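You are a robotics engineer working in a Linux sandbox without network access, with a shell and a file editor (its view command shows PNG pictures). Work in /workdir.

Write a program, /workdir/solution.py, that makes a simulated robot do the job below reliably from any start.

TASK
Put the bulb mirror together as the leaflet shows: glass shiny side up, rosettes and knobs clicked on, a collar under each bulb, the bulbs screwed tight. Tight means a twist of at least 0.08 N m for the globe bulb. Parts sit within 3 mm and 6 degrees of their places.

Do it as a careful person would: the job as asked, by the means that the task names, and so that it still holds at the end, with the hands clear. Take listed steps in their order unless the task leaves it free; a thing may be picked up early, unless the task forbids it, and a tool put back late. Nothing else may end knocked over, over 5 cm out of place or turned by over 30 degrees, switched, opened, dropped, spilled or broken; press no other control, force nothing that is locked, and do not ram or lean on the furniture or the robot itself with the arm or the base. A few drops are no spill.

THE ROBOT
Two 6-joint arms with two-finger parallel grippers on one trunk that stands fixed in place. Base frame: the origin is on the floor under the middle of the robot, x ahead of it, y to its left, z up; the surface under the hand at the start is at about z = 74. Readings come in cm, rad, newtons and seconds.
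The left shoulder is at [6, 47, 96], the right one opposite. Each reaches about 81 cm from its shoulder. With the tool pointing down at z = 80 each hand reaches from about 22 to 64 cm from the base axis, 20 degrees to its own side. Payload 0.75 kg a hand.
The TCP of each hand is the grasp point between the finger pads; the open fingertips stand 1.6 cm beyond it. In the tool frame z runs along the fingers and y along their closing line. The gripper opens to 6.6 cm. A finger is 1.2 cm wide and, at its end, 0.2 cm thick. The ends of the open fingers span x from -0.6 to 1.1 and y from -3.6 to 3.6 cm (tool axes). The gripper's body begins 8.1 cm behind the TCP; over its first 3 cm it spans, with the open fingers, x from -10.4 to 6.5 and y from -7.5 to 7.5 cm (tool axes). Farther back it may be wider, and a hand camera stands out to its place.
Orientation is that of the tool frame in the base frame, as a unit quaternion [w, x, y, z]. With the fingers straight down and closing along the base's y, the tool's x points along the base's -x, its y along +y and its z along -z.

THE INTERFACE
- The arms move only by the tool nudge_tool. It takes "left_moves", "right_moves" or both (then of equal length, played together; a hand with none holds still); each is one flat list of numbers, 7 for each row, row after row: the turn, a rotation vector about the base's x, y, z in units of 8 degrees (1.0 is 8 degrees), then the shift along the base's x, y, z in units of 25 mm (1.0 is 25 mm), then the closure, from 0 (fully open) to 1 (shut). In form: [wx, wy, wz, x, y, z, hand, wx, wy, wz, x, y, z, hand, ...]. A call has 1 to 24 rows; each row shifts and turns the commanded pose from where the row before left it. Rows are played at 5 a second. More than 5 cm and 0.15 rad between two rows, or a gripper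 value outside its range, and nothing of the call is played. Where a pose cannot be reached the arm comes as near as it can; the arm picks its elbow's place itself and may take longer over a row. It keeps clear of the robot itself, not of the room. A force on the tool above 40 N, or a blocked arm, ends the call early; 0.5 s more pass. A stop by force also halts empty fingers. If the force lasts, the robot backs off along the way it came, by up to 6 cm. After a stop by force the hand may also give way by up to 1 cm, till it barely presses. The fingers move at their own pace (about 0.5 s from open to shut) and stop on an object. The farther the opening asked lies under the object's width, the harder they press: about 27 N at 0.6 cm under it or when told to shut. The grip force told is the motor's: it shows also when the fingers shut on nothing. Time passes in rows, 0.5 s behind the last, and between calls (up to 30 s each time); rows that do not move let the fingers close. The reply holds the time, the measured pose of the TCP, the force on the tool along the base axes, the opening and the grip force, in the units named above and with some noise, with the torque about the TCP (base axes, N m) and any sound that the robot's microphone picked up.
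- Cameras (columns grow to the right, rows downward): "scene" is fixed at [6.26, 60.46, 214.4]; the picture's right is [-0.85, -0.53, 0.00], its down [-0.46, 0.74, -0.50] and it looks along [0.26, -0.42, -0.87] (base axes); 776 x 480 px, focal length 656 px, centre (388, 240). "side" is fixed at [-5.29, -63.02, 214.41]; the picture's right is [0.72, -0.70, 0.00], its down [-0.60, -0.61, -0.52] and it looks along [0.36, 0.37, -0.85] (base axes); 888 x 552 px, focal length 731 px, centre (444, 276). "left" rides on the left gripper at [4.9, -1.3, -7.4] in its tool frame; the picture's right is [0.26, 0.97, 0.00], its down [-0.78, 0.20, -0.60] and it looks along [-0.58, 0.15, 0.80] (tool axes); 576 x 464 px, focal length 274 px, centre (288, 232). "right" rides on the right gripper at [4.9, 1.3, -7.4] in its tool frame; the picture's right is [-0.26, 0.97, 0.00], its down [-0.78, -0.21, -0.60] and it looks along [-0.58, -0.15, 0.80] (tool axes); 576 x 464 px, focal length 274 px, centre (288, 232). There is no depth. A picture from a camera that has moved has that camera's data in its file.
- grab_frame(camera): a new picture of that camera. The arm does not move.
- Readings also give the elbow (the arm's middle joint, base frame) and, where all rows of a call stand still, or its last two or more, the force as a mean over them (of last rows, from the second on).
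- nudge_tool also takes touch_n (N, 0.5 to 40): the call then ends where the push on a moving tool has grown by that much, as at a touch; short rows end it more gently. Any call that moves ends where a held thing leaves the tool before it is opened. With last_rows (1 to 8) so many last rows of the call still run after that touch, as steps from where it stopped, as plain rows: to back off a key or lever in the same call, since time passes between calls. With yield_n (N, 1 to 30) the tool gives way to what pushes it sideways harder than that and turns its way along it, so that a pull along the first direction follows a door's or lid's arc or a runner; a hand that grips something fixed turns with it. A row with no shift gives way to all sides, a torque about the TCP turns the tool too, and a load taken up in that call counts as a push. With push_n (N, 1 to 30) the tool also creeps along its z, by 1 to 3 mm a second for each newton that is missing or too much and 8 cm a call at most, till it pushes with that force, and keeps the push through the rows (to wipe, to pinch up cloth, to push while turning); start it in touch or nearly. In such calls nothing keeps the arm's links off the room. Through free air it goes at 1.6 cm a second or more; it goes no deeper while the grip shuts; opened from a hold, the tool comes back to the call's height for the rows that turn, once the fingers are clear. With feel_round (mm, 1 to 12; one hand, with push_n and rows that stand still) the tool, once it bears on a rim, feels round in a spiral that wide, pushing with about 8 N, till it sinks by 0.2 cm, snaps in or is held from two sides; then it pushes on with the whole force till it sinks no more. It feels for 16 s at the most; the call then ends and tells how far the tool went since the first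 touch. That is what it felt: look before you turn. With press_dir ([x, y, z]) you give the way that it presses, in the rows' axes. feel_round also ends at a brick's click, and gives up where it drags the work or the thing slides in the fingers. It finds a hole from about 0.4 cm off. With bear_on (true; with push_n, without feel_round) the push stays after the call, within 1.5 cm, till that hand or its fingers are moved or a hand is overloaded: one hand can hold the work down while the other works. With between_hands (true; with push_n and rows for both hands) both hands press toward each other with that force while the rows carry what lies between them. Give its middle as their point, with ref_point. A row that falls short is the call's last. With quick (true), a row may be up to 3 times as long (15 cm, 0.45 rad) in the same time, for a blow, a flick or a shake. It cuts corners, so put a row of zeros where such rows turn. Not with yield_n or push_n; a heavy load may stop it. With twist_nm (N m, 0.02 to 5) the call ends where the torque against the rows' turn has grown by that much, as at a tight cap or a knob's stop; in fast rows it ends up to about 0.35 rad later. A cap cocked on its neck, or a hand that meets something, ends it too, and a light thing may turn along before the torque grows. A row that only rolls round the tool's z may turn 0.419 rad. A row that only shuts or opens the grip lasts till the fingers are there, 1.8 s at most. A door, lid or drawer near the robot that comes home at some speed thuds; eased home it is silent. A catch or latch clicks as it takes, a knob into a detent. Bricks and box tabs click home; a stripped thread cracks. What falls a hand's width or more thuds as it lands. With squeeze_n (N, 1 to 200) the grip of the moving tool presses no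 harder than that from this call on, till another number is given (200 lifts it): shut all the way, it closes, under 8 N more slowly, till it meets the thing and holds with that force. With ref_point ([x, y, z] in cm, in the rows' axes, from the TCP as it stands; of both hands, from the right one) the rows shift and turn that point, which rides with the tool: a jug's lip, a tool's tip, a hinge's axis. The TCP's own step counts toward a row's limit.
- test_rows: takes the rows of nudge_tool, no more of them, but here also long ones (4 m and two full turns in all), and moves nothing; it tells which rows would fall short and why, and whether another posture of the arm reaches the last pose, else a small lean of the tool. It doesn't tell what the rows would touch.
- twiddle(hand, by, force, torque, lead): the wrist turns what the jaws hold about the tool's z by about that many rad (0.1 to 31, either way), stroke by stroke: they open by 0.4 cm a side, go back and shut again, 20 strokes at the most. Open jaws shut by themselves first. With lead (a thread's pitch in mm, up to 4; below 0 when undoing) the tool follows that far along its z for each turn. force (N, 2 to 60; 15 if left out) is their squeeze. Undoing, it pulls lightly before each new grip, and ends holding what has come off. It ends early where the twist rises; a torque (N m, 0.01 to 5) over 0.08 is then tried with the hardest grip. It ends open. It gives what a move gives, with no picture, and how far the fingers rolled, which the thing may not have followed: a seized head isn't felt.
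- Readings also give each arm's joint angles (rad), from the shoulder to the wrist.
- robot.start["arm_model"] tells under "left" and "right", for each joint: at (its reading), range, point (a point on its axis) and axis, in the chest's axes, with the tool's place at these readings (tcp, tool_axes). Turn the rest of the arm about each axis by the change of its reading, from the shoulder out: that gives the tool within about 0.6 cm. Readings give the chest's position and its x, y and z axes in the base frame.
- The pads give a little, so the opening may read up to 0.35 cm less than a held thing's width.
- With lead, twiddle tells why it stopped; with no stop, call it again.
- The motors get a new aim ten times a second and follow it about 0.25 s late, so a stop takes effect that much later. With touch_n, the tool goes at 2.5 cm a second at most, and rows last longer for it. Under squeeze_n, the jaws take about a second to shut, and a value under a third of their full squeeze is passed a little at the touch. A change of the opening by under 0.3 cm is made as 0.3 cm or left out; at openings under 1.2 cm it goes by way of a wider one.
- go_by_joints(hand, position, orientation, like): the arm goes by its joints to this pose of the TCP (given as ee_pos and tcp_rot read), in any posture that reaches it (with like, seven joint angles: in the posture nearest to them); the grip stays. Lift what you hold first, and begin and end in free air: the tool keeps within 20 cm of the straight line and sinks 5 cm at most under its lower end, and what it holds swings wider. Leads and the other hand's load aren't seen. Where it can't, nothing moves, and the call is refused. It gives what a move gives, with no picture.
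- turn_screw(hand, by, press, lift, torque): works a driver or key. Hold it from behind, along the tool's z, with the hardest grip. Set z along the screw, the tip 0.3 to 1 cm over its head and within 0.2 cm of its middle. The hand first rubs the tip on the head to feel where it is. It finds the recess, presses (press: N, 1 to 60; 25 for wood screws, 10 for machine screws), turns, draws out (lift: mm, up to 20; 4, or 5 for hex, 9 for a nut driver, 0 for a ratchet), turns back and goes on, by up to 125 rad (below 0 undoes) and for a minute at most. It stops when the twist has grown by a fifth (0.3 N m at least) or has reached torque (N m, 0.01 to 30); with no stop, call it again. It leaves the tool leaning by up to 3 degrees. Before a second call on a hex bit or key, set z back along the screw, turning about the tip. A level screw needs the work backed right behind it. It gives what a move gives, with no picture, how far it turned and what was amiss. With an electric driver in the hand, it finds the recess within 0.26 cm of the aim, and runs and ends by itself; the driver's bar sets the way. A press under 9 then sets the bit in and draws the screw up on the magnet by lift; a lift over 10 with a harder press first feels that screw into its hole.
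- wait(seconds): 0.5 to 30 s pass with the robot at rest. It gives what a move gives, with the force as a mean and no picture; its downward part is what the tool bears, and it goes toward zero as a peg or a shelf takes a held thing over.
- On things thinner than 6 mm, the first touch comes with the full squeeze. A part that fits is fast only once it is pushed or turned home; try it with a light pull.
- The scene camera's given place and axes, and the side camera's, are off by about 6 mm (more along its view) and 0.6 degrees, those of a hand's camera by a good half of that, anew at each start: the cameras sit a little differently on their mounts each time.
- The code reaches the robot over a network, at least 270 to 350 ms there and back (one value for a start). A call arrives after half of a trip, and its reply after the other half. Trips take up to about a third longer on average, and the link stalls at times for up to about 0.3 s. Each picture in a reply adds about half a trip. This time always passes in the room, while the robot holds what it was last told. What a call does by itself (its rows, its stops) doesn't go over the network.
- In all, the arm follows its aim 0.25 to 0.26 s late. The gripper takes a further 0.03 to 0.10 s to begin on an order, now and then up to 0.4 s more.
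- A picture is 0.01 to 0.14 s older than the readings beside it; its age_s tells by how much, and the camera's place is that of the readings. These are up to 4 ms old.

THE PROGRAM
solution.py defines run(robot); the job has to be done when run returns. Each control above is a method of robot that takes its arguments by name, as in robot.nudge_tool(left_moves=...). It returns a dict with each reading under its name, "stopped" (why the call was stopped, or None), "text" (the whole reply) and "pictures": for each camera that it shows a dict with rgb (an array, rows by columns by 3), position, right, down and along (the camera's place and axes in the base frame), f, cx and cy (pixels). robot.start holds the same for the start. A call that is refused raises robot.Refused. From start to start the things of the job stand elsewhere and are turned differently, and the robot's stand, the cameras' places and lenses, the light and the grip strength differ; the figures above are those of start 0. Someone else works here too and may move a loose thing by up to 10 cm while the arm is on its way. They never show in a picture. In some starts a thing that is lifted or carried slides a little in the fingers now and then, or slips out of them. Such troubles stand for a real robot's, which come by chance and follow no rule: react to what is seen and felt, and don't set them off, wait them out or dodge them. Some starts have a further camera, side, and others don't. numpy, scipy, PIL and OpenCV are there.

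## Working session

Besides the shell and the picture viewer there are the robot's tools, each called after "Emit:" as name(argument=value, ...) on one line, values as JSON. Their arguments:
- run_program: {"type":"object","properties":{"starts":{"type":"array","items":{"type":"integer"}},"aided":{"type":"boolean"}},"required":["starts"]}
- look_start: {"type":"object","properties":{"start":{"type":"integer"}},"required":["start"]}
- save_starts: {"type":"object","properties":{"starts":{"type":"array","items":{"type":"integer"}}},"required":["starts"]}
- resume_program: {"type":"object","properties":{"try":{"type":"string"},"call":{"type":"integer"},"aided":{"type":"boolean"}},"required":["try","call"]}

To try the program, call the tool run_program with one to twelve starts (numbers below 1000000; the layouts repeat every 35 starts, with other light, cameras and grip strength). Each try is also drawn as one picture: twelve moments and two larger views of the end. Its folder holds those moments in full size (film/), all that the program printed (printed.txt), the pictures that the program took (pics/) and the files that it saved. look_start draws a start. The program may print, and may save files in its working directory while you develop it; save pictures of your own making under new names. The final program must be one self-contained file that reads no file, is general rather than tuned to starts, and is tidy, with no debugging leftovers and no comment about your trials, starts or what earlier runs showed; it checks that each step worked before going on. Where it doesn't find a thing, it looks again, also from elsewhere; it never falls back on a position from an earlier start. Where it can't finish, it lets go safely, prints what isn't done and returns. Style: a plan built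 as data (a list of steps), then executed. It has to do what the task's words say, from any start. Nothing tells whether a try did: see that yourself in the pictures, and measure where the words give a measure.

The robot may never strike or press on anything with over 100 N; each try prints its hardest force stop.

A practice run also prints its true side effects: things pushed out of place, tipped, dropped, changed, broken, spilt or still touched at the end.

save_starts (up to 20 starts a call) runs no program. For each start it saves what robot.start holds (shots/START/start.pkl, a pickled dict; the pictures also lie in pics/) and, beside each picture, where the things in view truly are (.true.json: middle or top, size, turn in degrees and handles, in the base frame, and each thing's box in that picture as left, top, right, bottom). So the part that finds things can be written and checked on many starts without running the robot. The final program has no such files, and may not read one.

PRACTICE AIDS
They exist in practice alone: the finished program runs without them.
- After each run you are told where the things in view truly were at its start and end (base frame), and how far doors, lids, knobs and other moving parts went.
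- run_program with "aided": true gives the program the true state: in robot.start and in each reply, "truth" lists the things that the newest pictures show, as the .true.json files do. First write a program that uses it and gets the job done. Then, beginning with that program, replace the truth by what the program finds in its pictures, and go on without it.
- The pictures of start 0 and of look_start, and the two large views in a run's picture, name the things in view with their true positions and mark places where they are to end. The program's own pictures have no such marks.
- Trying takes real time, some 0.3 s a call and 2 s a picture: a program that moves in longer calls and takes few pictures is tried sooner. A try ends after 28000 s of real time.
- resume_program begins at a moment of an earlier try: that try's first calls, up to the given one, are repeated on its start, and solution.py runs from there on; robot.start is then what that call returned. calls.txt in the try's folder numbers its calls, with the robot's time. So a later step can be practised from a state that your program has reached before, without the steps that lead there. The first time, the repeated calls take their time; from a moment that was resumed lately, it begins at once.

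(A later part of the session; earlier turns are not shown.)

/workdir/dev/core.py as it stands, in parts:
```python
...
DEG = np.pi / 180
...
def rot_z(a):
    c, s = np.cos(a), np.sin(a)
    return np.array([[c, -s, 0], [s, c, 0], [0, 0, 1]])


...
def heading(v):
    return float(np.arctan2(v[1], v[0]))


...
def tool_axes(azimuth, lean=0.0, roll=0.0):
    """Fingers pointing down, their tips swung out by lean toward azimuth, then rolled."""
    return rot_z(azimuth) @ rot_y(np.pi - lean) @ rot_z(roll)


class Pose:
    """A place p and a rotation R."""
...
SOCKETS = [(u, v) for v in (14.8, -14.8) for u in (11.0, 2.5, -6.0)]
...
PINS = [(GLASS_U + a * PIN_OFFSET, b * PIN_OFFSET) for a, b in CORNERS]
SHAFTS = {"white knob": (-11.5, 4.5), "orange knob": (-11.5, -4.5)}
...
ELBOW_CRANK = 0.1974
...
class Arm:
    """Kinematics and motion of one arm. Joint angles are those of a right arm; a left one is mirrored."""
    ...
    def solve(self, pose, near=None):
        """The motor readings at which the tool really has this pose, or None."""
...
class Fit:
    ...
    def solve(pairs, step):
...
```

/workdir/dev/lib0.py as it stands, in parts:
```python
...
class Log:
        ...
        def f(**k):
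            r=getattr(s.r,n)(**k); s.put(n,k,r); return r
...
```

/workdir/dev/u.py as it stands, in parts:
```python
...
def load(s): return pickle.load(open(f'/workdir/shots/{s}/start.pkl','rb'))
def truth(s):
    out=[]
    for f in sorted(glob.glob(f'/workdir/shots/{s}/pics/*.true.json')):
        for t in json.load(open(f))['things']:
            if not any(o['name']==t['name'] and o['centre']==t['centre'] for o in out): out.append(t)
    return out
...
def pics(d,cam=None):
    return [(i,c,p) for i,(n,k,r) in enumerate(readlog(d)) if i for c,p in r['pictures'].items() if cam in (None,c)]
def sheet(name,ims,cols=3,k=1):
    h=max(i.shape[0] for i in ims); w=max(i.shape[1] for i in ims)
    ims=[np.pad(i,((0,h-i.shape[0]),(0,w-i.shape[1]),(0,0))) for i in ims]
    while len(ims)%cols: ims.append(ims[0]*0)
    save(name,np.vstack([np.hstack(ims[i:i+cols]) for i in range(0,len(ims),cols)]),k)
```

```bash
cd /workdir; cat dev/build.py dev/x0.py dev/x2.py dev/x3.py dev/lib0.py dev/u.py
```

```text
import sys,glob
parts=sorted(glob.glob('/workdir/dev/src/*.py'))
src=''.join(open(p).read() for p in parts)
open('/workdir/dev/core.py','w').write(src)
if len(sys.argv)>1 and sys.argv[1]!='final':
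    src+="\n\nimport sys; sys.path.insert(0,'/workdir/dev')\nfrom lib0 import Log\nimport pickle, time\nnp.set_printoptions(precision=2,suppress=True,linewidth=170)\n"+''.join(open(f'/workdir/dev/{a}.py').read() for a in sys.argv[1:])
if len(sys.argv)>1: open('/workdir/solution.py','w').write(src)
def setup(robot):
    arms={n:Arm(robot,n) for n in ('left','right')}
    eyes=Eyes(robot,arms); eyes.covers=lambda v:[]
    for a in arms.values():
        a.jump(a.solve(Pose((48,56*a.side,108),tool_axes(0,55*DEG))))
        vs=[]
        for w in (6.6,3.4):
            a.grip(w); vs.append((eyes.grab(a.name),a.width))
        print('mount',eyes.calibrate_mount(a,vs),a.errors[15:18])
        a.grip(6.6)
    eyes.state[:3]=find_frame(eyes.grab('scene')); print('frame',eyes.state[:3])
    F=eyes.frame
    for a in arms.values():
        for u,v,z,az,lean,roll in ((-10,2,102,0,0,0),(-10,4,92,0,-10,0),(-10,10,92,-50,10,0),(-6,16,90,-70,20,0),(-2,14,88,-30,10,-40),(-12,0,88,20,5,0)):
            p=eyes.frame((u,v*a.side,z)); R=tool_axes(az*DEG*a.side,lean*DEG,roll*DEG*a.side)
            for k in range(30):
                q=a.solve(Pose(p,R))
                if q is not None and q[2]>.6: break
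                p=p+unit((a.shoulder-p)*[1,1,0])
            a.jump(q); t=time.process_time(); view=eyes.look(a)
            print(a.name,view.registered,getattr(view,'fit',None) and (view.fit.step[:3],view.fit.share),eyes.state[:3],round(time.process_time()-t,2))
        print(np.degrees(a.errors[:9]),a.errors[9:12],np.degrees(a.errors[12:15]),a.errors[15:18])
        a.jump(a.solve(Pose((25,55*a.side,105),tool_axes(0))))
    return arms,eyes
def things(r,name): return [t for t in r['truth'] if name in t['name']]
def brief(r,a):
    keep=[l for l in r['text'].split('\n') if not any(l.startswith(k) for k in ('left_','right_','chest','t:','left joints','right joints'))]
    print('   ',r['t'],a.pose.p,'F',a.force,'M',r[a.name+'_moment'],'w',a.width,r[a.name+'_gripper_force'],r['stopped'],keep)
def tr(robot,name,near):
    T=things(robot.grab_frame(camera='scene'),name); t=min(T,key=lambda t:norm(np.array(t['centre'][:2])-near[:2])); print('    truth',t['centre'],t['yaw'],t['tilt'],{k:v for k,v in t.items() if k not in ('name','centre','yaw','tilt','size','box','foot_top_z')}); return t
def run(robot):
    robot=Log(robot)
    arms,eyes=setup(robot); a=arms['right']; F=eyes.frame
    off=F.p-np.array([45,4.3,0]); print(off)
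    for k,(sock,lean) in enumerate(((5,0),(4,0),(3,25))):
        g=np.array([49.8,-20.9-6.6*k,80.2])+off
        R=tool_axes(80*DEG if k<2 else 60*DEG,lean*DEG)
        P=Pose(g,R)
        if k==0: a.jump(a.solve(P.shifted(UP*12)))
        else: a.move(P.shifted(UP*12))
        a.move(P.shifted(UP*5)); eyes.look(a); a.move(P,speed=8); a.settle(P,.1,2)
        brief(a.grip(0,15),a); eyes.look(a,register=False)
        a.move(P.shifted(UP*12),speed=10); tr(robot,'bulb',g)
        S=Pose(eyes.frame((*SOCKETS[sock],SOCKET_Z+5.45+.6)),tool_axes(40*DEG,lean*DEG))
        a.move(S.shifted(UP*6)); eyes.look(a); a.move(S,speed=8); a.settle(S,.08,3); eyes.look(a); tr(robot,'globe',S.p)
        for i in range(5):
            brief(a.move(S.shifted(-UP*.5*(i+1)),speed=3),a)
            if a.pose.p[2]>S.p[2]-.5*(i+1)+.35: break
        eyes.look(a); tr(robot,'globe',S.p)
        if k==0:
            for i in range(4):
                r=a.call('twiddle',hand='right',by=6.28,force=15,lead=2.8); brief(r,a); tr(robot,'globe',S.p)
        elif k==1:
            brief(a.grip(6.6),a); tr(robot,'globe',S.p); eyes.look(a)
            r=a.call('twiddle',hand='right',by=25,force=15,lead=2.,torque=.12); brief(r,a); tr(robot,'globe',S.p)
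        else:
            for i in range(3):
                r=a.call('twiddle',hand='right',by=6.28,force=6); brief(r,a); tr(robot,'globe',S.p)
        a.resync(); a.grip(6.6); a.move(a.pose.shifted(UP*8),speed=8); eyes.look(a)
import numpy as np, time, os, pickle
from scipy.spatial.transform import Rotation as Rot
def quat(R):
    q=Rot.from_matrix(R).as_quat(); return [float(q[3]),float(q[0]),float(q[1]),float(q[2])]
def mat(q): return Rot.from_quat([q[1],q[2],q[3],q[0]]).as_matrix()
def tool(az,tilt,roll=0):
    R0=np.diag([-1.,1,-1])
    return Rot.from_euler('z',az,degrees=True).as_matrix()@Rot.from_euler('y',-tilt,degrees=True).as_matrix()@R0@Rot.from_euler('z',roll,degrees=True).as_matrix()
class Log:
    def __init__(s,robot):
        s.r=robot; s.Refused=robot.Refused; s.start=robot.start; s.f=open('log.pkl','wb'); s.put('start',{},robot.start)
    def put(s,n,k,r):
        r=dict(r); r['pictures']={c:dict(p) for c,p in r.get('pictures',{}).items()}
        pickle.dump((n,k,r),s.f); s.f.flush()
    def __getattr__(s,n):
        def f(**k):
            r=getattr(s.r,n)(**k); s.put(n,k,r); return r
        return f
def readlog(d):
    out=[]
    with open(f'{d}/log.pkl','rb') as f:
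        while True:
            try: out.append(pickle.load(f))
            except Exception: return out
import pickle, json, numpy as np, cv2, glob
def load(s): return pickle.load(open(f'/workdir/shots/{s}/start.pkl','rb'))
def truth(s):
    out=[]
    for f in sorted(glob.glob(f'/workdir/shots/{s}/pics/*.true.json')):
        for t in json.load(open(f))['things']:
            if not any(o['name']==t['name'] and o['centre']==t['centre'] for o in out): out.append(t)
    return out
def save(name,rgb,k=1):
    if k!=1: rgb=cv2.resize(rgb,None,fx=k,fy=k,interpolation=cv2.INTER_CUBIC)
    cv2.imwrite('/workdir/v/'+name+'.png',rgb[:,:,::-1])
def proj(p,X):
    d=np.asarray(X,float)-p['position']; z=d@p['along']
    return np.stack([p['cx']+p['f']*(d@p['right'])/z,p['cy']+p['f']*(d@p['down'])/z],-1)
def ortho(p,z,x0,x1,y0,y1,s):
    xs=np.arange(x1,x0,-1/s); ys=np.arange(y1,y0,-1/s)
    X=np.stack([*np.meshgrid(xs,ys,indexing='ij'),np.full((len(xs),len(ys)),z)],-1)
    uv=proj(p,X).astype(np.float32)
    return cv2.remap(p['rgb'],uv[...,0]-.5,uv[...,1]-.5,cv2.INTER_CUBIC)
from lib0 import *
def last(): return sorted(glob.glob('/workdir/runs/*'))[-1]
def pics(d,cam=None):
    return [(i,c,p) for i,(n,k,r) in enumerate(readlog(d)) if i for c,p in r['pictures'].items() if cam in (None,c)]
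def sheet(name,ims,cols=3,k=1):
    h=max(i.shape[0] for i in ims); w=max(i.shape[1] for i in ims)
    ims=[np.pad(i,((0,h-i.shape[0]),(0,w-i.shape[1]),(0,0))) for i in ims]
    while len(ims)%cols: ims.append(ims[0]*0)
    save(name,np.vstack([np.hstack(ims[i:i+cols]) for i in range(0,len(ims),cols)]),k)
```

View /workdir/start0/pics/000_scene.png

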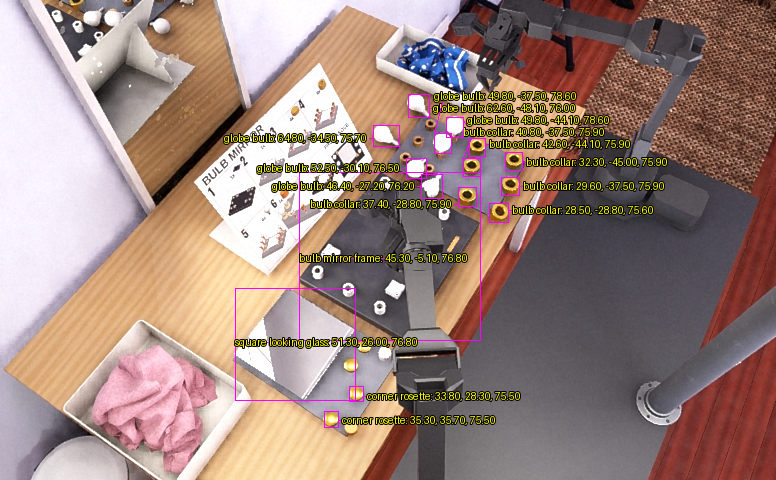

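```bash
cd /workdir; ls v | head -80; ls runs; ls runs/008_start6 runs/008_start6/*/ | head -60; cat runs/008_start6/printed.txt | tail -70
```

```text
a.png
b.png
fleft.png
fright.png
lay0.png
lay1.png
lay2.png
003_start0
004_start0
005_start10
005_start20
005_start6
006_start41
006_start45
007_start6
008_start6
runs/008_start6:
calls.txt
film
film.png
log.pkl
pics
printed.txt
solution.py

runs/008_start6/film/:
00_0s.png
01_18s.png
02_36s.png
03_61s.png
04_77s.png
05_121s.png
06_188s.png
07_231s.png
08_255s.png
09_349s.png
10_443s.png
11_488s.png

runs/008_start6/pics/:
000_left.json
000_left.png
000_right.json
000_right.png
000_scene.json
000_scene.png
000_side.json
000_side.png
003_left.json
003_left.png
006_left.json
006_left.png
011_right.json
011_right.png
013_right.json
013_right.png
016_scene.json
016_scene.png
018_left.json
018_left.png
020_left.json
020_left.png
023_left.json
023_left.png
025_left.json
025_left.png
028_left.json
028_left.png
030_left.json
030_left.png
034_right.json
034_right.png
036_right.json
036_right.png
039_right.json
039_right.png
mount True [0.03 0.03 0.45]
mount True [ 0.29 -0.04 -0.42]
frame [43.1  4.6  0. ]
[-0.15 -0.24 -0.03  0.19 -0.43 -1.06  0.02  0.03  0.06] [-0.04  0.01  0.21] [ 0.13  0.04 -0.03] [0.02 0.03 0.44]
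[-0.77  0.19 -0.63  2.51  0.9   0.96 -0.03 -0.04  0.03] [ 0.02 -0.03  0.22] [-0.03  0.38 -0.13] [ 0.24 -0.06 -0.43]
[0.12 0.14 0.  ]
    63.1 [ 49.72 -20.76  79.95] F [-0.61 -1.03  1.23] M [0.08, -0.03, 0.0] w 4.03 13.3 None []
    truth [50.0, -20.7, 90.9] -90.0 1 {}
    truth [39.0, -10.5, 84.3] -130.0 0 {}
    78.8 [ 39.04 -10.48  85.2 ] F [0.4 0.9 0.9] M [-0.04, 0.04, -0.02] w 4.03 13.1 None []
    80.0 [ 38.97 -10.38  84.66] F [-0.3 -0.2  0.7] M [-0.11, -0.02, 0.0] w 4.03 13.3 None []
    81.2 [ 39.05 -10.37  84.21] F [0.5 0.6 1.5] M [-0.02, 0.05, -0.07] w 4.03 13.3 None []
    82.3 [ 38.93 -10.41  83.6 ] F [ 0.  -0.8  0.6] M [-0.03, 0.03, 0.0] w 4.03 13.3 None []
    83.4 [ 38.98 -10.4   83.47] F [-1.3 -2.1  9. ] M [0.02, 0.14, -0.01] w 4.03 13.2 None []
    truth [39.0, -10.5, 82.2] -130.0 0 {}
    120.3 [ 38.9  -10.47  83.06] F [ 0.26 -0.14 -0.15] M [0.0, 0.08, 0.05] w 6.1 0.1 None ['fingers rolled: 6.283', 'strokes: 5']
    truth [39.0, -10.5, 81.9] -126.0 0 {}
    153.8 [ 39.09 -10.36  82.94] F [0.89 1.53 0.78] M [-0.05, 0.0, 0.02] w 6.6 0.0 None ['fingers rolled: 6.283', 'strokes: 3']
    truth [39.0, -10.5, 81.6] -124.0 0 {}
    188.2 [ 38.73 -10.46  82.11] F [-1.24 -1.3  -1.14] M [0.02, 0.02, 0.0] w 6.6 0.0 None ['fingers rolled: 6.283', 'strokes: 3']
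    truth [38.8, -10.5, 81.3] -121.0 0 {}
    217.8 [ 38.82 -10.56  82.07] F [0.84 0.92 0.24] M [-0.01, 0.07, -0.07] w 5.95 0.1 it turns too hard, or the strokes slip, at about 0.92 N m ['fingers rolled: 0.297', 'strokes: 3', 'stopped: it turns too hard, or the strokes slip, at about 0.92 N m']
    truth [38.8, -10.5, 81.3] -128.0 0 {}
    231.4 [ 49.79 -27.38  79.86] F [ 0.17 -0.24  1.78] M [-0.02, 0.04, -0.05] w 4.0 13.2 None []
    truth [49.9, -27.4, 91.0] -90.0 1 {}
    truth [47.4, -10.8, 84.4] -130.0 0 {}
    246.9 [ 47.46 -10.36  84.88] F [-1.5  0.   1.1] M [-0.05, 0.03, 0.04] w 4.0 13.5 None []
    248.2 [ 47.6  -10.56  84.48] F [ 5.5  5.2 -0.7] M [-0.01, 0.05, 0.0] w 4.0 12.6 None []
    250.0 [ 47.53 -10.42  84.18] F [-1.2 -1.1  0.4] M [-0.01, 0.04, -0.01] w 4.0 12.8 None []
    251.1 [ 47.52 -10.41  83.66] F [-4.7 -3.9  0.4] M [-0.05, 0.07, 0.0] w 4.03 13.0 None []
    252.6 [ 47.5  -10.41  83.37] F [ 1.2  1.9 10.9] M [-0.09, 0.1, 0.03] w 4.0 12.9 None []
    truth [47.4, -10.6, 82.2] -130.0 0 {}
    255.0 [ 47.45 -10.48  83.01] F [1.3  0.57 3.83] M [0.03, 0.05, 0.02] w 6.6 0.1 None []
    truth [47.4, -10.6, 82.2] -130.0 0 {}
    326.8 [ 47.33 -10.59  83.68] F [ 1.5   0.95 -0.27] M [-0.02, 0.08, 0.04] w 6.6 0.0 None ['fingers rolled: 7.854', 'strokes: 8']
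    truth [47.4, -10.6, 81.8] 103.0 0 {}
    344.9 [ 49.92 -33.94  80.12] F [0.73 0.38 1.93] M [-0.04, 0.06, 0.05] w 4.05 13.5 None []
    truth [49.9, -34.2, 90.8] -90.0 0 {}
    truth [55.9, -10.6, 84.0] -110.0 1 {}
    356.7 [ 55.98 -10.43  85.09] F [0.8 0.1 0.1] M [-0.06, 0.06, -0.01] w 4.05 13.9 None []
    357.7 [ 55.99 -10.4   84.54] F [-0.4 -0.9  0.3] M [-0.03, 0.03, 0.02] w 4.05 13.1 None []
    358.8 [ 56.07 -10.42  84.17] F [-0.4 -0.2  0.5] M [0.01, 0.07, -0.01] w 4.05 13.7 None []
    360.1 [ 55.99 -10.41  83.73] F [-2.5 -1.1 10.7] M [-0.11, 0.0, 0.02] w 4.05 13.5 None []
    361.2 [ 56.   -10.4   83.72] F [-4.7 -4.7  9.6] M [0.0, 0.2, -0.05] w 4.05 12.6 None []
    truth [55.9, -10.6, 82.2] -110.0 0 {}
    443.3 [56.79 -9.72 81.11] F [ 0.59  0.24 -0.49] M [0.06, -0.05, -0.05] w 6.6 0.1 it turns too hard, or the strokes slip, at about 0.96 N m ['fingers rolled: 3.194', 'strokes: 6', 'stopped: it turns too hard, or the strokes slip, at about 0.96 N m']
    truth [55.9, -10.6, 82.0] 42.0 0 {}
    465.1 [56.79 -9.92 80.97] F [ 0.26  1.2  -1.12] M [-0.26, -0.25, -0.05] w 3.4 5.7 the grip shut on nothing ['fingers rolled: 0.122', 'strokes: 1', 'stopped: the grip shut on nothing']
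    truth [55.8, -10.7, 82.0] 36.0 0 {}
    483.6 [ 56.68 -10.44  80.46] F [-6.14 -5.66  1.6 ] M [-0.13, 0.06, 0.0] w 4.3 6.3 the grip shut on nothing ['fingers rolled: 0.14', 'strokes: 1', 'stopped: the grip shut on nothing']
    truth [55.8, -10.7, 82.0] 31.0 0 {}
```

```bash
cd /workdir/dev; python3 -c "
from u import *
P=pics('/workdir/runs/008_start6')
print([(i,c) for i,c,p in P if c!='scene'])
L=[p['rgb'] for i,c,p in P if c=='left'][2:8]
sheet('a',L,3)
L=[p['rgb'] for i,c,p in P if c=='right'][8:14]
sheet('b',L,3)
"
```

```text
[(3, 'left'), (5, 'left'), (9, 'right'), (11, 'right'), (15, 'left'), (17, 'left'), (19, 'left'), (21, 'left'), (23, 'left'), (25, 'left'), (28, 'right'), (30, 'right'), (32, 'right'), (34, 'right'), (36, 'right'), (38, 'right'), (42, 'right'), (45, 'right'), (49, 'right'), (54, 'right'), (61, 'right'), (73, 'right'), (76, 'right'), (79, 'right'), (83, 'right'), (88, 'right'), (95, 'right'), (99, 'right'), (104, 'right'), (108, 'right'), (111, 'right'), (115, 'right'), (117, 'right'), (124, 'right'), (134, 'right')]
```

View /workdir/v/a.png

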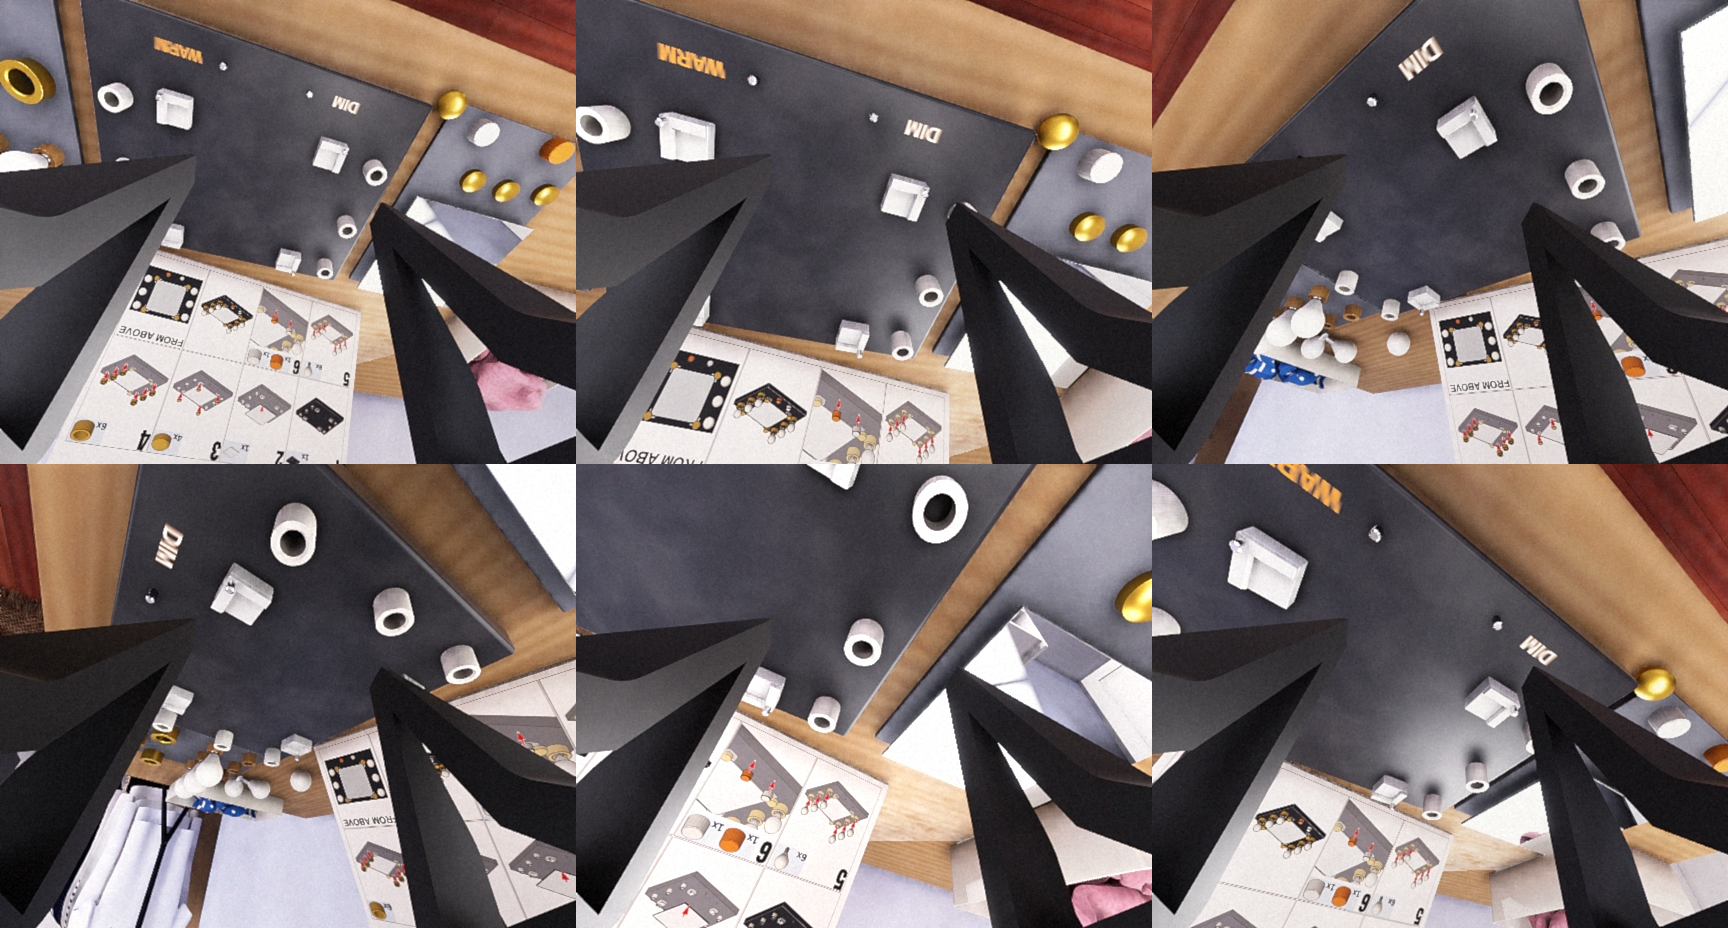

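View /workdir/v/b.png

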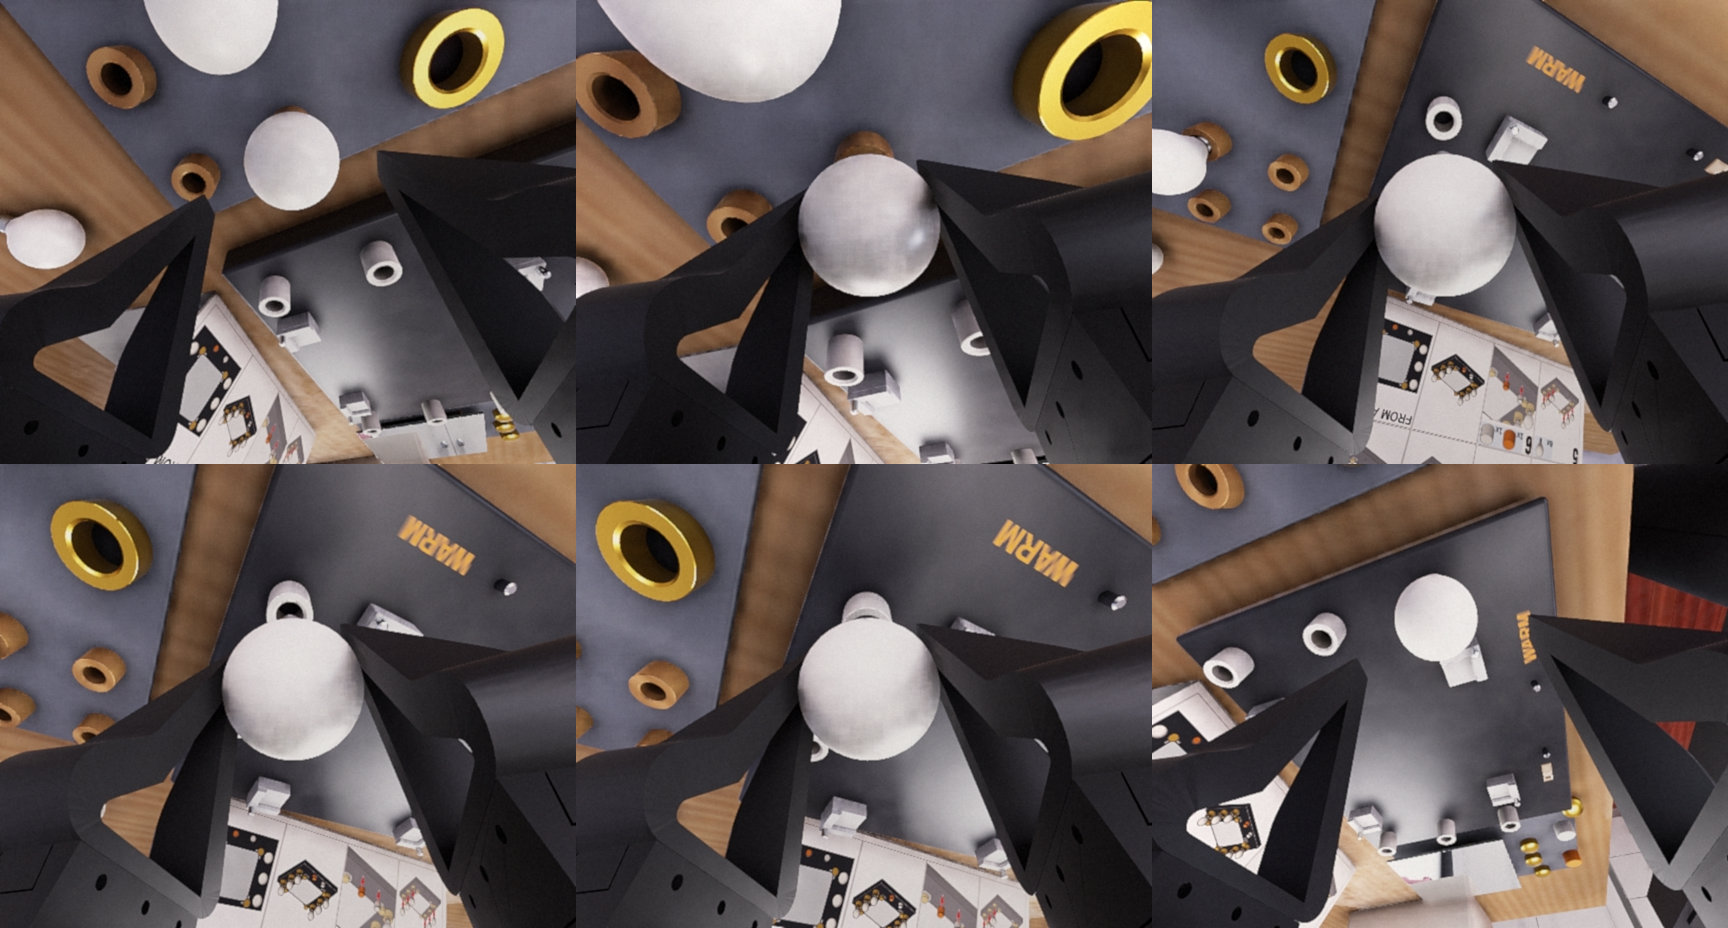

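```bash
cd /workdir/dev; cat > t2.py <<'E'
from u import *
from core import *
class Rb: pass
rb=Rb(); rb.start=load(0)
arms={n:Arm(rb,n) for n in ('left','right')}
def lean(a,p,minb=.25):
    az=heading(p-a.shoulder)
    for l in range(0,90,1):
        q=a.solve(Pose(p,tool_axes(az,l*DEG)))
        if q is not None and q[2]>ELBOW_CRANK+minb: return l
    return 99
for s in range(35):
    T=truth(s); f=[t for t in T if 'frame' in t['name']][0]; g=[t for t in T if 'glass' in t['name']][0]
    F=Pose((*f['centre'][:2],0),rot_z((f['yaw']+90)*DEG))
    out=f"{s:2d} F{f['centre'][0]:5.1f},{f['centre'][1]:5.1f},{f['yaw']+90:3.0f} sock "
    for u,v in SOCKETS: out+='%2d/%2d '%tuple(lean(a,F((u,v,83.5))) for a in arms.values())
    out+=' pin '
    for u,v in PINS: out+='%2d/%2d '%tuple(lean(a,F((u,v,81))) for a in arms.values())
    out+=' shaft '
    for u,v in SHAFTS.values(): out+='%2d/%2d '%tuple(lean(a,F((u,v,80))) for a in arms.values())
    out+=' mid %2d/%2d'%tuple(lean(a,F((0,0,80))) for a in arms.values())
    out+=' G %5.1f,%5.1f,%3.0f'%(*g['centre'][:2],(g['yaw']+45)%90-45)
    print(out)
E
python3 t2.py
```

```text
 0 F 45.3, -5.1,  0 sock  9/56  0/32  0/18 99/ 0 99/ 0 49/ 0  pin 20/45 99/ 3  0/ 3 30/ 0  shaft  0/ 0  9/ 0  mid 16/ 0 G  51.3, 26.0, -1
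 1 F 43.0, -4.7,  1 sock  2/49  0/29  0/15 99/ 0 99/ 0 44/ 0  pin 14/39 99/ 0  0/ 0 26/ 0  shaft  0/ 0  6/ 0  mid 11/ 0 G  50.5, 26.3,  0
 2 F 40.0,  4.3,  0 sock  0/99  0/54  0/37 41/ 0 25/ 0 13/ 0  pin  0/99 32/ 7  0/21  0/ 0  shaft  0/ 1  0/ 0  mid  0/ 5 G  45.5, 36.3,  0
 3 F 47.6,  8.6, -1 sock  0/99  0/99  0/99 50/19 28/ 1 12/ 0  pin  5/99 42/33  0/49  0/ 0  shaft  0/23  0/ 0  mid  0/29 G  56.9, 41.7,  0
 4 F 44.7,  0.4, -2 sock  0/99  0/50  0/33 99/ 0 44/ 0 28/ 0  pin 11/99 99/ 9  0/17 13/ 0  shaft  0/ 0  0/ 0  mid  2/ 4 G  51.4, 31.7, -2
 5 F 47.8,  3.7,  2 sock  0/99  0/99  0/47 99/14 43/ 0 27/ 0  pin 10/99 99/25  0/29 12/ 0  shaft  0/ 8  0/ 0  mid  1/17 G  51.0, 37.2,  3
 6 F 45.0,  4.3,  0 sock  0/99  0/99  0/45 60/ 7 34/ 0 20/ 0  pin  4/99 47/18  0/27  5/ 0  shaft  0/ 7  0/ 0  mid  0/13 G  50.5, 36.3,  0
 7 F 47.6, 14.0, -3 sock  0/99  0/99  0/99 34/28 15/11  0/ 0  pin  0/99 28/45  0/99  0/ 4  shaft  0/43  0/13  mid  0/49 G  50.5, 46.3,  0
 8 F 46.7, 15.6,  0 sock  0/99  0/99  0/99 29/32 11/14  0/ 0  pin  0/99 23/54  0/99  0/ 7  shaft  0/45  0/15  mid  0/55 G  50.0, 46.3,  1
 9 F 42.6,  4.0,  1 sock  0/99  0/62  0/39 50/ 2 30/ 0 18/ 0  pin  0/99 40/13  0/22  3/ 0  shaft  0/ 3  0/ 0  mid  0/ 8 G  51.0, 36.6, -1
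10 F 45.0,  4.3,  0 sock  0/99  0/99  0/45 60/ 7 34/ 0 20/ 0  pin  4/99 47/18  0/27  5/ 0  shaft  0/ 7  0/ 0  mid  0/13 G  50.5, 36.3,  0
11 F 55.0,  4.3,  0 sock 19/99  0/99  0/99 99/32 99/10 37/ 0  pin 30/99 99/49  0/48 21/ 0  shaft  0/22  1/ 0  mid 15/35 G  60.5, 36.3,  0
12 F 50.8, -0.9, -2 sock 17/99  0/99  0/40 99/11 99/ 0 43/ 0  pin 28/99 99/22  0/23 26/ 0  shaft  0/ 3  5/ 0  mid 17/13 G  56.8, 31.2, -3
13 F 45.0, -5.7,  0 sock  9/52  0/30  0/16 99/ 0 99/ 0 52/ 0  pin 21/42 99/ 2  0/ 1 32/ 0  shaft  0/ 0 10/ 0  mid 17/ 0 G  53.8, 27.0, -1
14 F 45.9,  0.1,  1 sock  1/99  0/50  0/32 99/ 3 51/ 0 33/ 0  pin 12/99 99/14  0/17 17/ 0  shaft  0/ 0  0/ 0  mid  5/ 5 G  50.5, 31.3,  0
15 F 48.0,  5.3,  3 sock  0/99  0/99  0/54 99/18 38/ 0 24/ 0  pin  7/99 57/30  0/33  9/ 0  shaft  0/12  0/ 0  mid  0/21 G  51.4, 36.4, -2
16 F 50.2,  0.9, -1 sock 12/99  0/99  0/44 99/13 66/ 0 36/ 0  pin 23/99 99/24  0/27 21/ 0  shaft  0/ 6  1/ 0  mid 12/16 G  55.5, 31.3,  0
17 F 42.4, -2.5,  0 sock  0/57  0/34  0/21 99/ 0 52/ 0 34/ 0  pin  9/45 99/ 0  0/ 6 19/ 0  shaft  0/ 0  0/ 0  mid  5/ 0 G  50.5, 31.3,  0
18 F 41.0, 15.4,  1 sock  0/99  0/99  0/99 17/20  1/ 4  0/ 0  pin  0/99 10/35  0/99  0/ 0  shaft  0/34  0/ 7  mid  0/37 G  50.1, 46.6,  2
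19 F 54.4, -4.6, -2 sock 32/99 11/99  0/36 99/15 99/ 0 99/ 0  pin 50/99 99/26  0/21 46/ 0  shaft  0/ 1 20/ 0  mid 34/13 G  60.5, 26.3,  0
20 F 45.0,  4.3,  0 sock  0/99  0/99  0/45 60/ 7 34/ 0 20/ 0  pin  4/99 47/18  0/27  5/ 0  shaft  0/ 7  0/ 0  mid  0/13 G  50.5, 36.3,  0
21 F 48.2,  5.4,  3 sock  0/99  0/99  0/55 99/19 39/ 0 24/ 0  pin  8/99 58/31  0/34  9/ 0  shaft  0/12  0/ 0  mid  0/22 G  50.5, 36.3,  0
22 F 48.2,  9.7, -2 sock  0/99  0/99  0/99 47/22 26/ 4 10/ 0  pin  6/99 41/36  0/64  0/ 0  shaft  0/27  0/ 3  mid  0/34 G  58.3, 42.6,  3
23 F 41.2,  9.5, -4 sock  0/99  0/99  0/99 30/ 4 13/ 0  0/ 0  pin  0/99 23/17  0/42  0/ 0  shaft  0/19  0/ 0  mid  0/20 G  50.5, 41.3,  0
24 F 43.5,  4.8,  2 sock  0/99  0/99  0/42 50/ 6 30/ 0 17/ 0  pin  0/99 40/17  0/25  3/ 0  shaft  0/ 5  0/ 0  mid  0/12 G  50.5, 36.3,  0
25 F 50.9, -0.8,  3 sock 13/99  0/99  0/36 99/16 99/ 0 48/ 0  pin 24/99 99/26  0/21 29/ 0  shaft  0/ 1  8/ 0  mid 17/13 G  55.5, 31.3,  0
26 F 46.4,  3.7, -5 sock  3/99  0/99  0/51 99/ 5 36/ 0 20/ 0  pin 12/99 59/16  0/31  5/ 0  shaft  0/10  0/ 0  mid  0/14 G  57.0, 36.3,  0
27 F 47.0,  4.5,  2 sock  0/99  0/99  0/48 99/14 38/ 0 23/ 0  pin  7/99 56/25  0/30  9/ 0  shaft  0/ 9  0/ 0  mid  0/18 G  50.7, 37.9,  3
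28 F 51.6,  0.2,  2 sock 14/99  0/99  0/42 99/18 99/ 0 44/ 0  pin 25/99 99/29  0/25 27/ 0  shaft  0/ 5  6/ 0  mid 16/17 G  54.6, 31.4, -2
29 F 54.9,  9.9,  4 sock  9/99  0/99  0/99 99/48 44/23 26/ 3  pin 19/99 99/99  0/99 11/ 8  shaft  0/35  0/12  mid  5/60 G  60.8, 41.7, -1
30 F 45.2,  4.9,  0 sock  0/99  0/99  0/48 57/ 8 33/ 0 18/ 0  pin  3/99 46/20  0/29  4/ 0  shaft  0/ 9  0/ 0  mid  0/15 G  50.5, 36.3,  0
31 F 46.9, -4.8,  1 sock 11/99  0/36  0/20 99/ 0 99/ 0 53/ 0  pin 23/54 99/ 8  0/ 6 33/ 0  shaft  0/ 0 11/ 0  mid 18/ 0 G  51.4, 26.5,  1
32 F 44.4,  4.8, -1 sock  0/99  0/99  0/47 53/ 5 31/ 0 17/ 0  pin  2/99 43/17  0/29  2/ 0  shaft  0/ 8  0/ 0  mid  0/13 G  50.5, 36.3,  0
33 F 45.0,  4.3,  0 sock  0/99  0/99  0/45 60/ 7 34/ 0 20/ 0  pin  4/99 47/18  0/27  5/ 0  shaft  0/ 7  0/ 0  mid  0/13 G  53.8, 37.8,  3
34 F 45.0,  4.3,  0 sock  0/99  0/99  0/45 60/ 7 34/ 0 20/ 0  pin  4/99 47/18  0/27  5/ 0  shaft  0/ 7  0/ 0  mid  0/13 G  52.9, 36.4, -1
```

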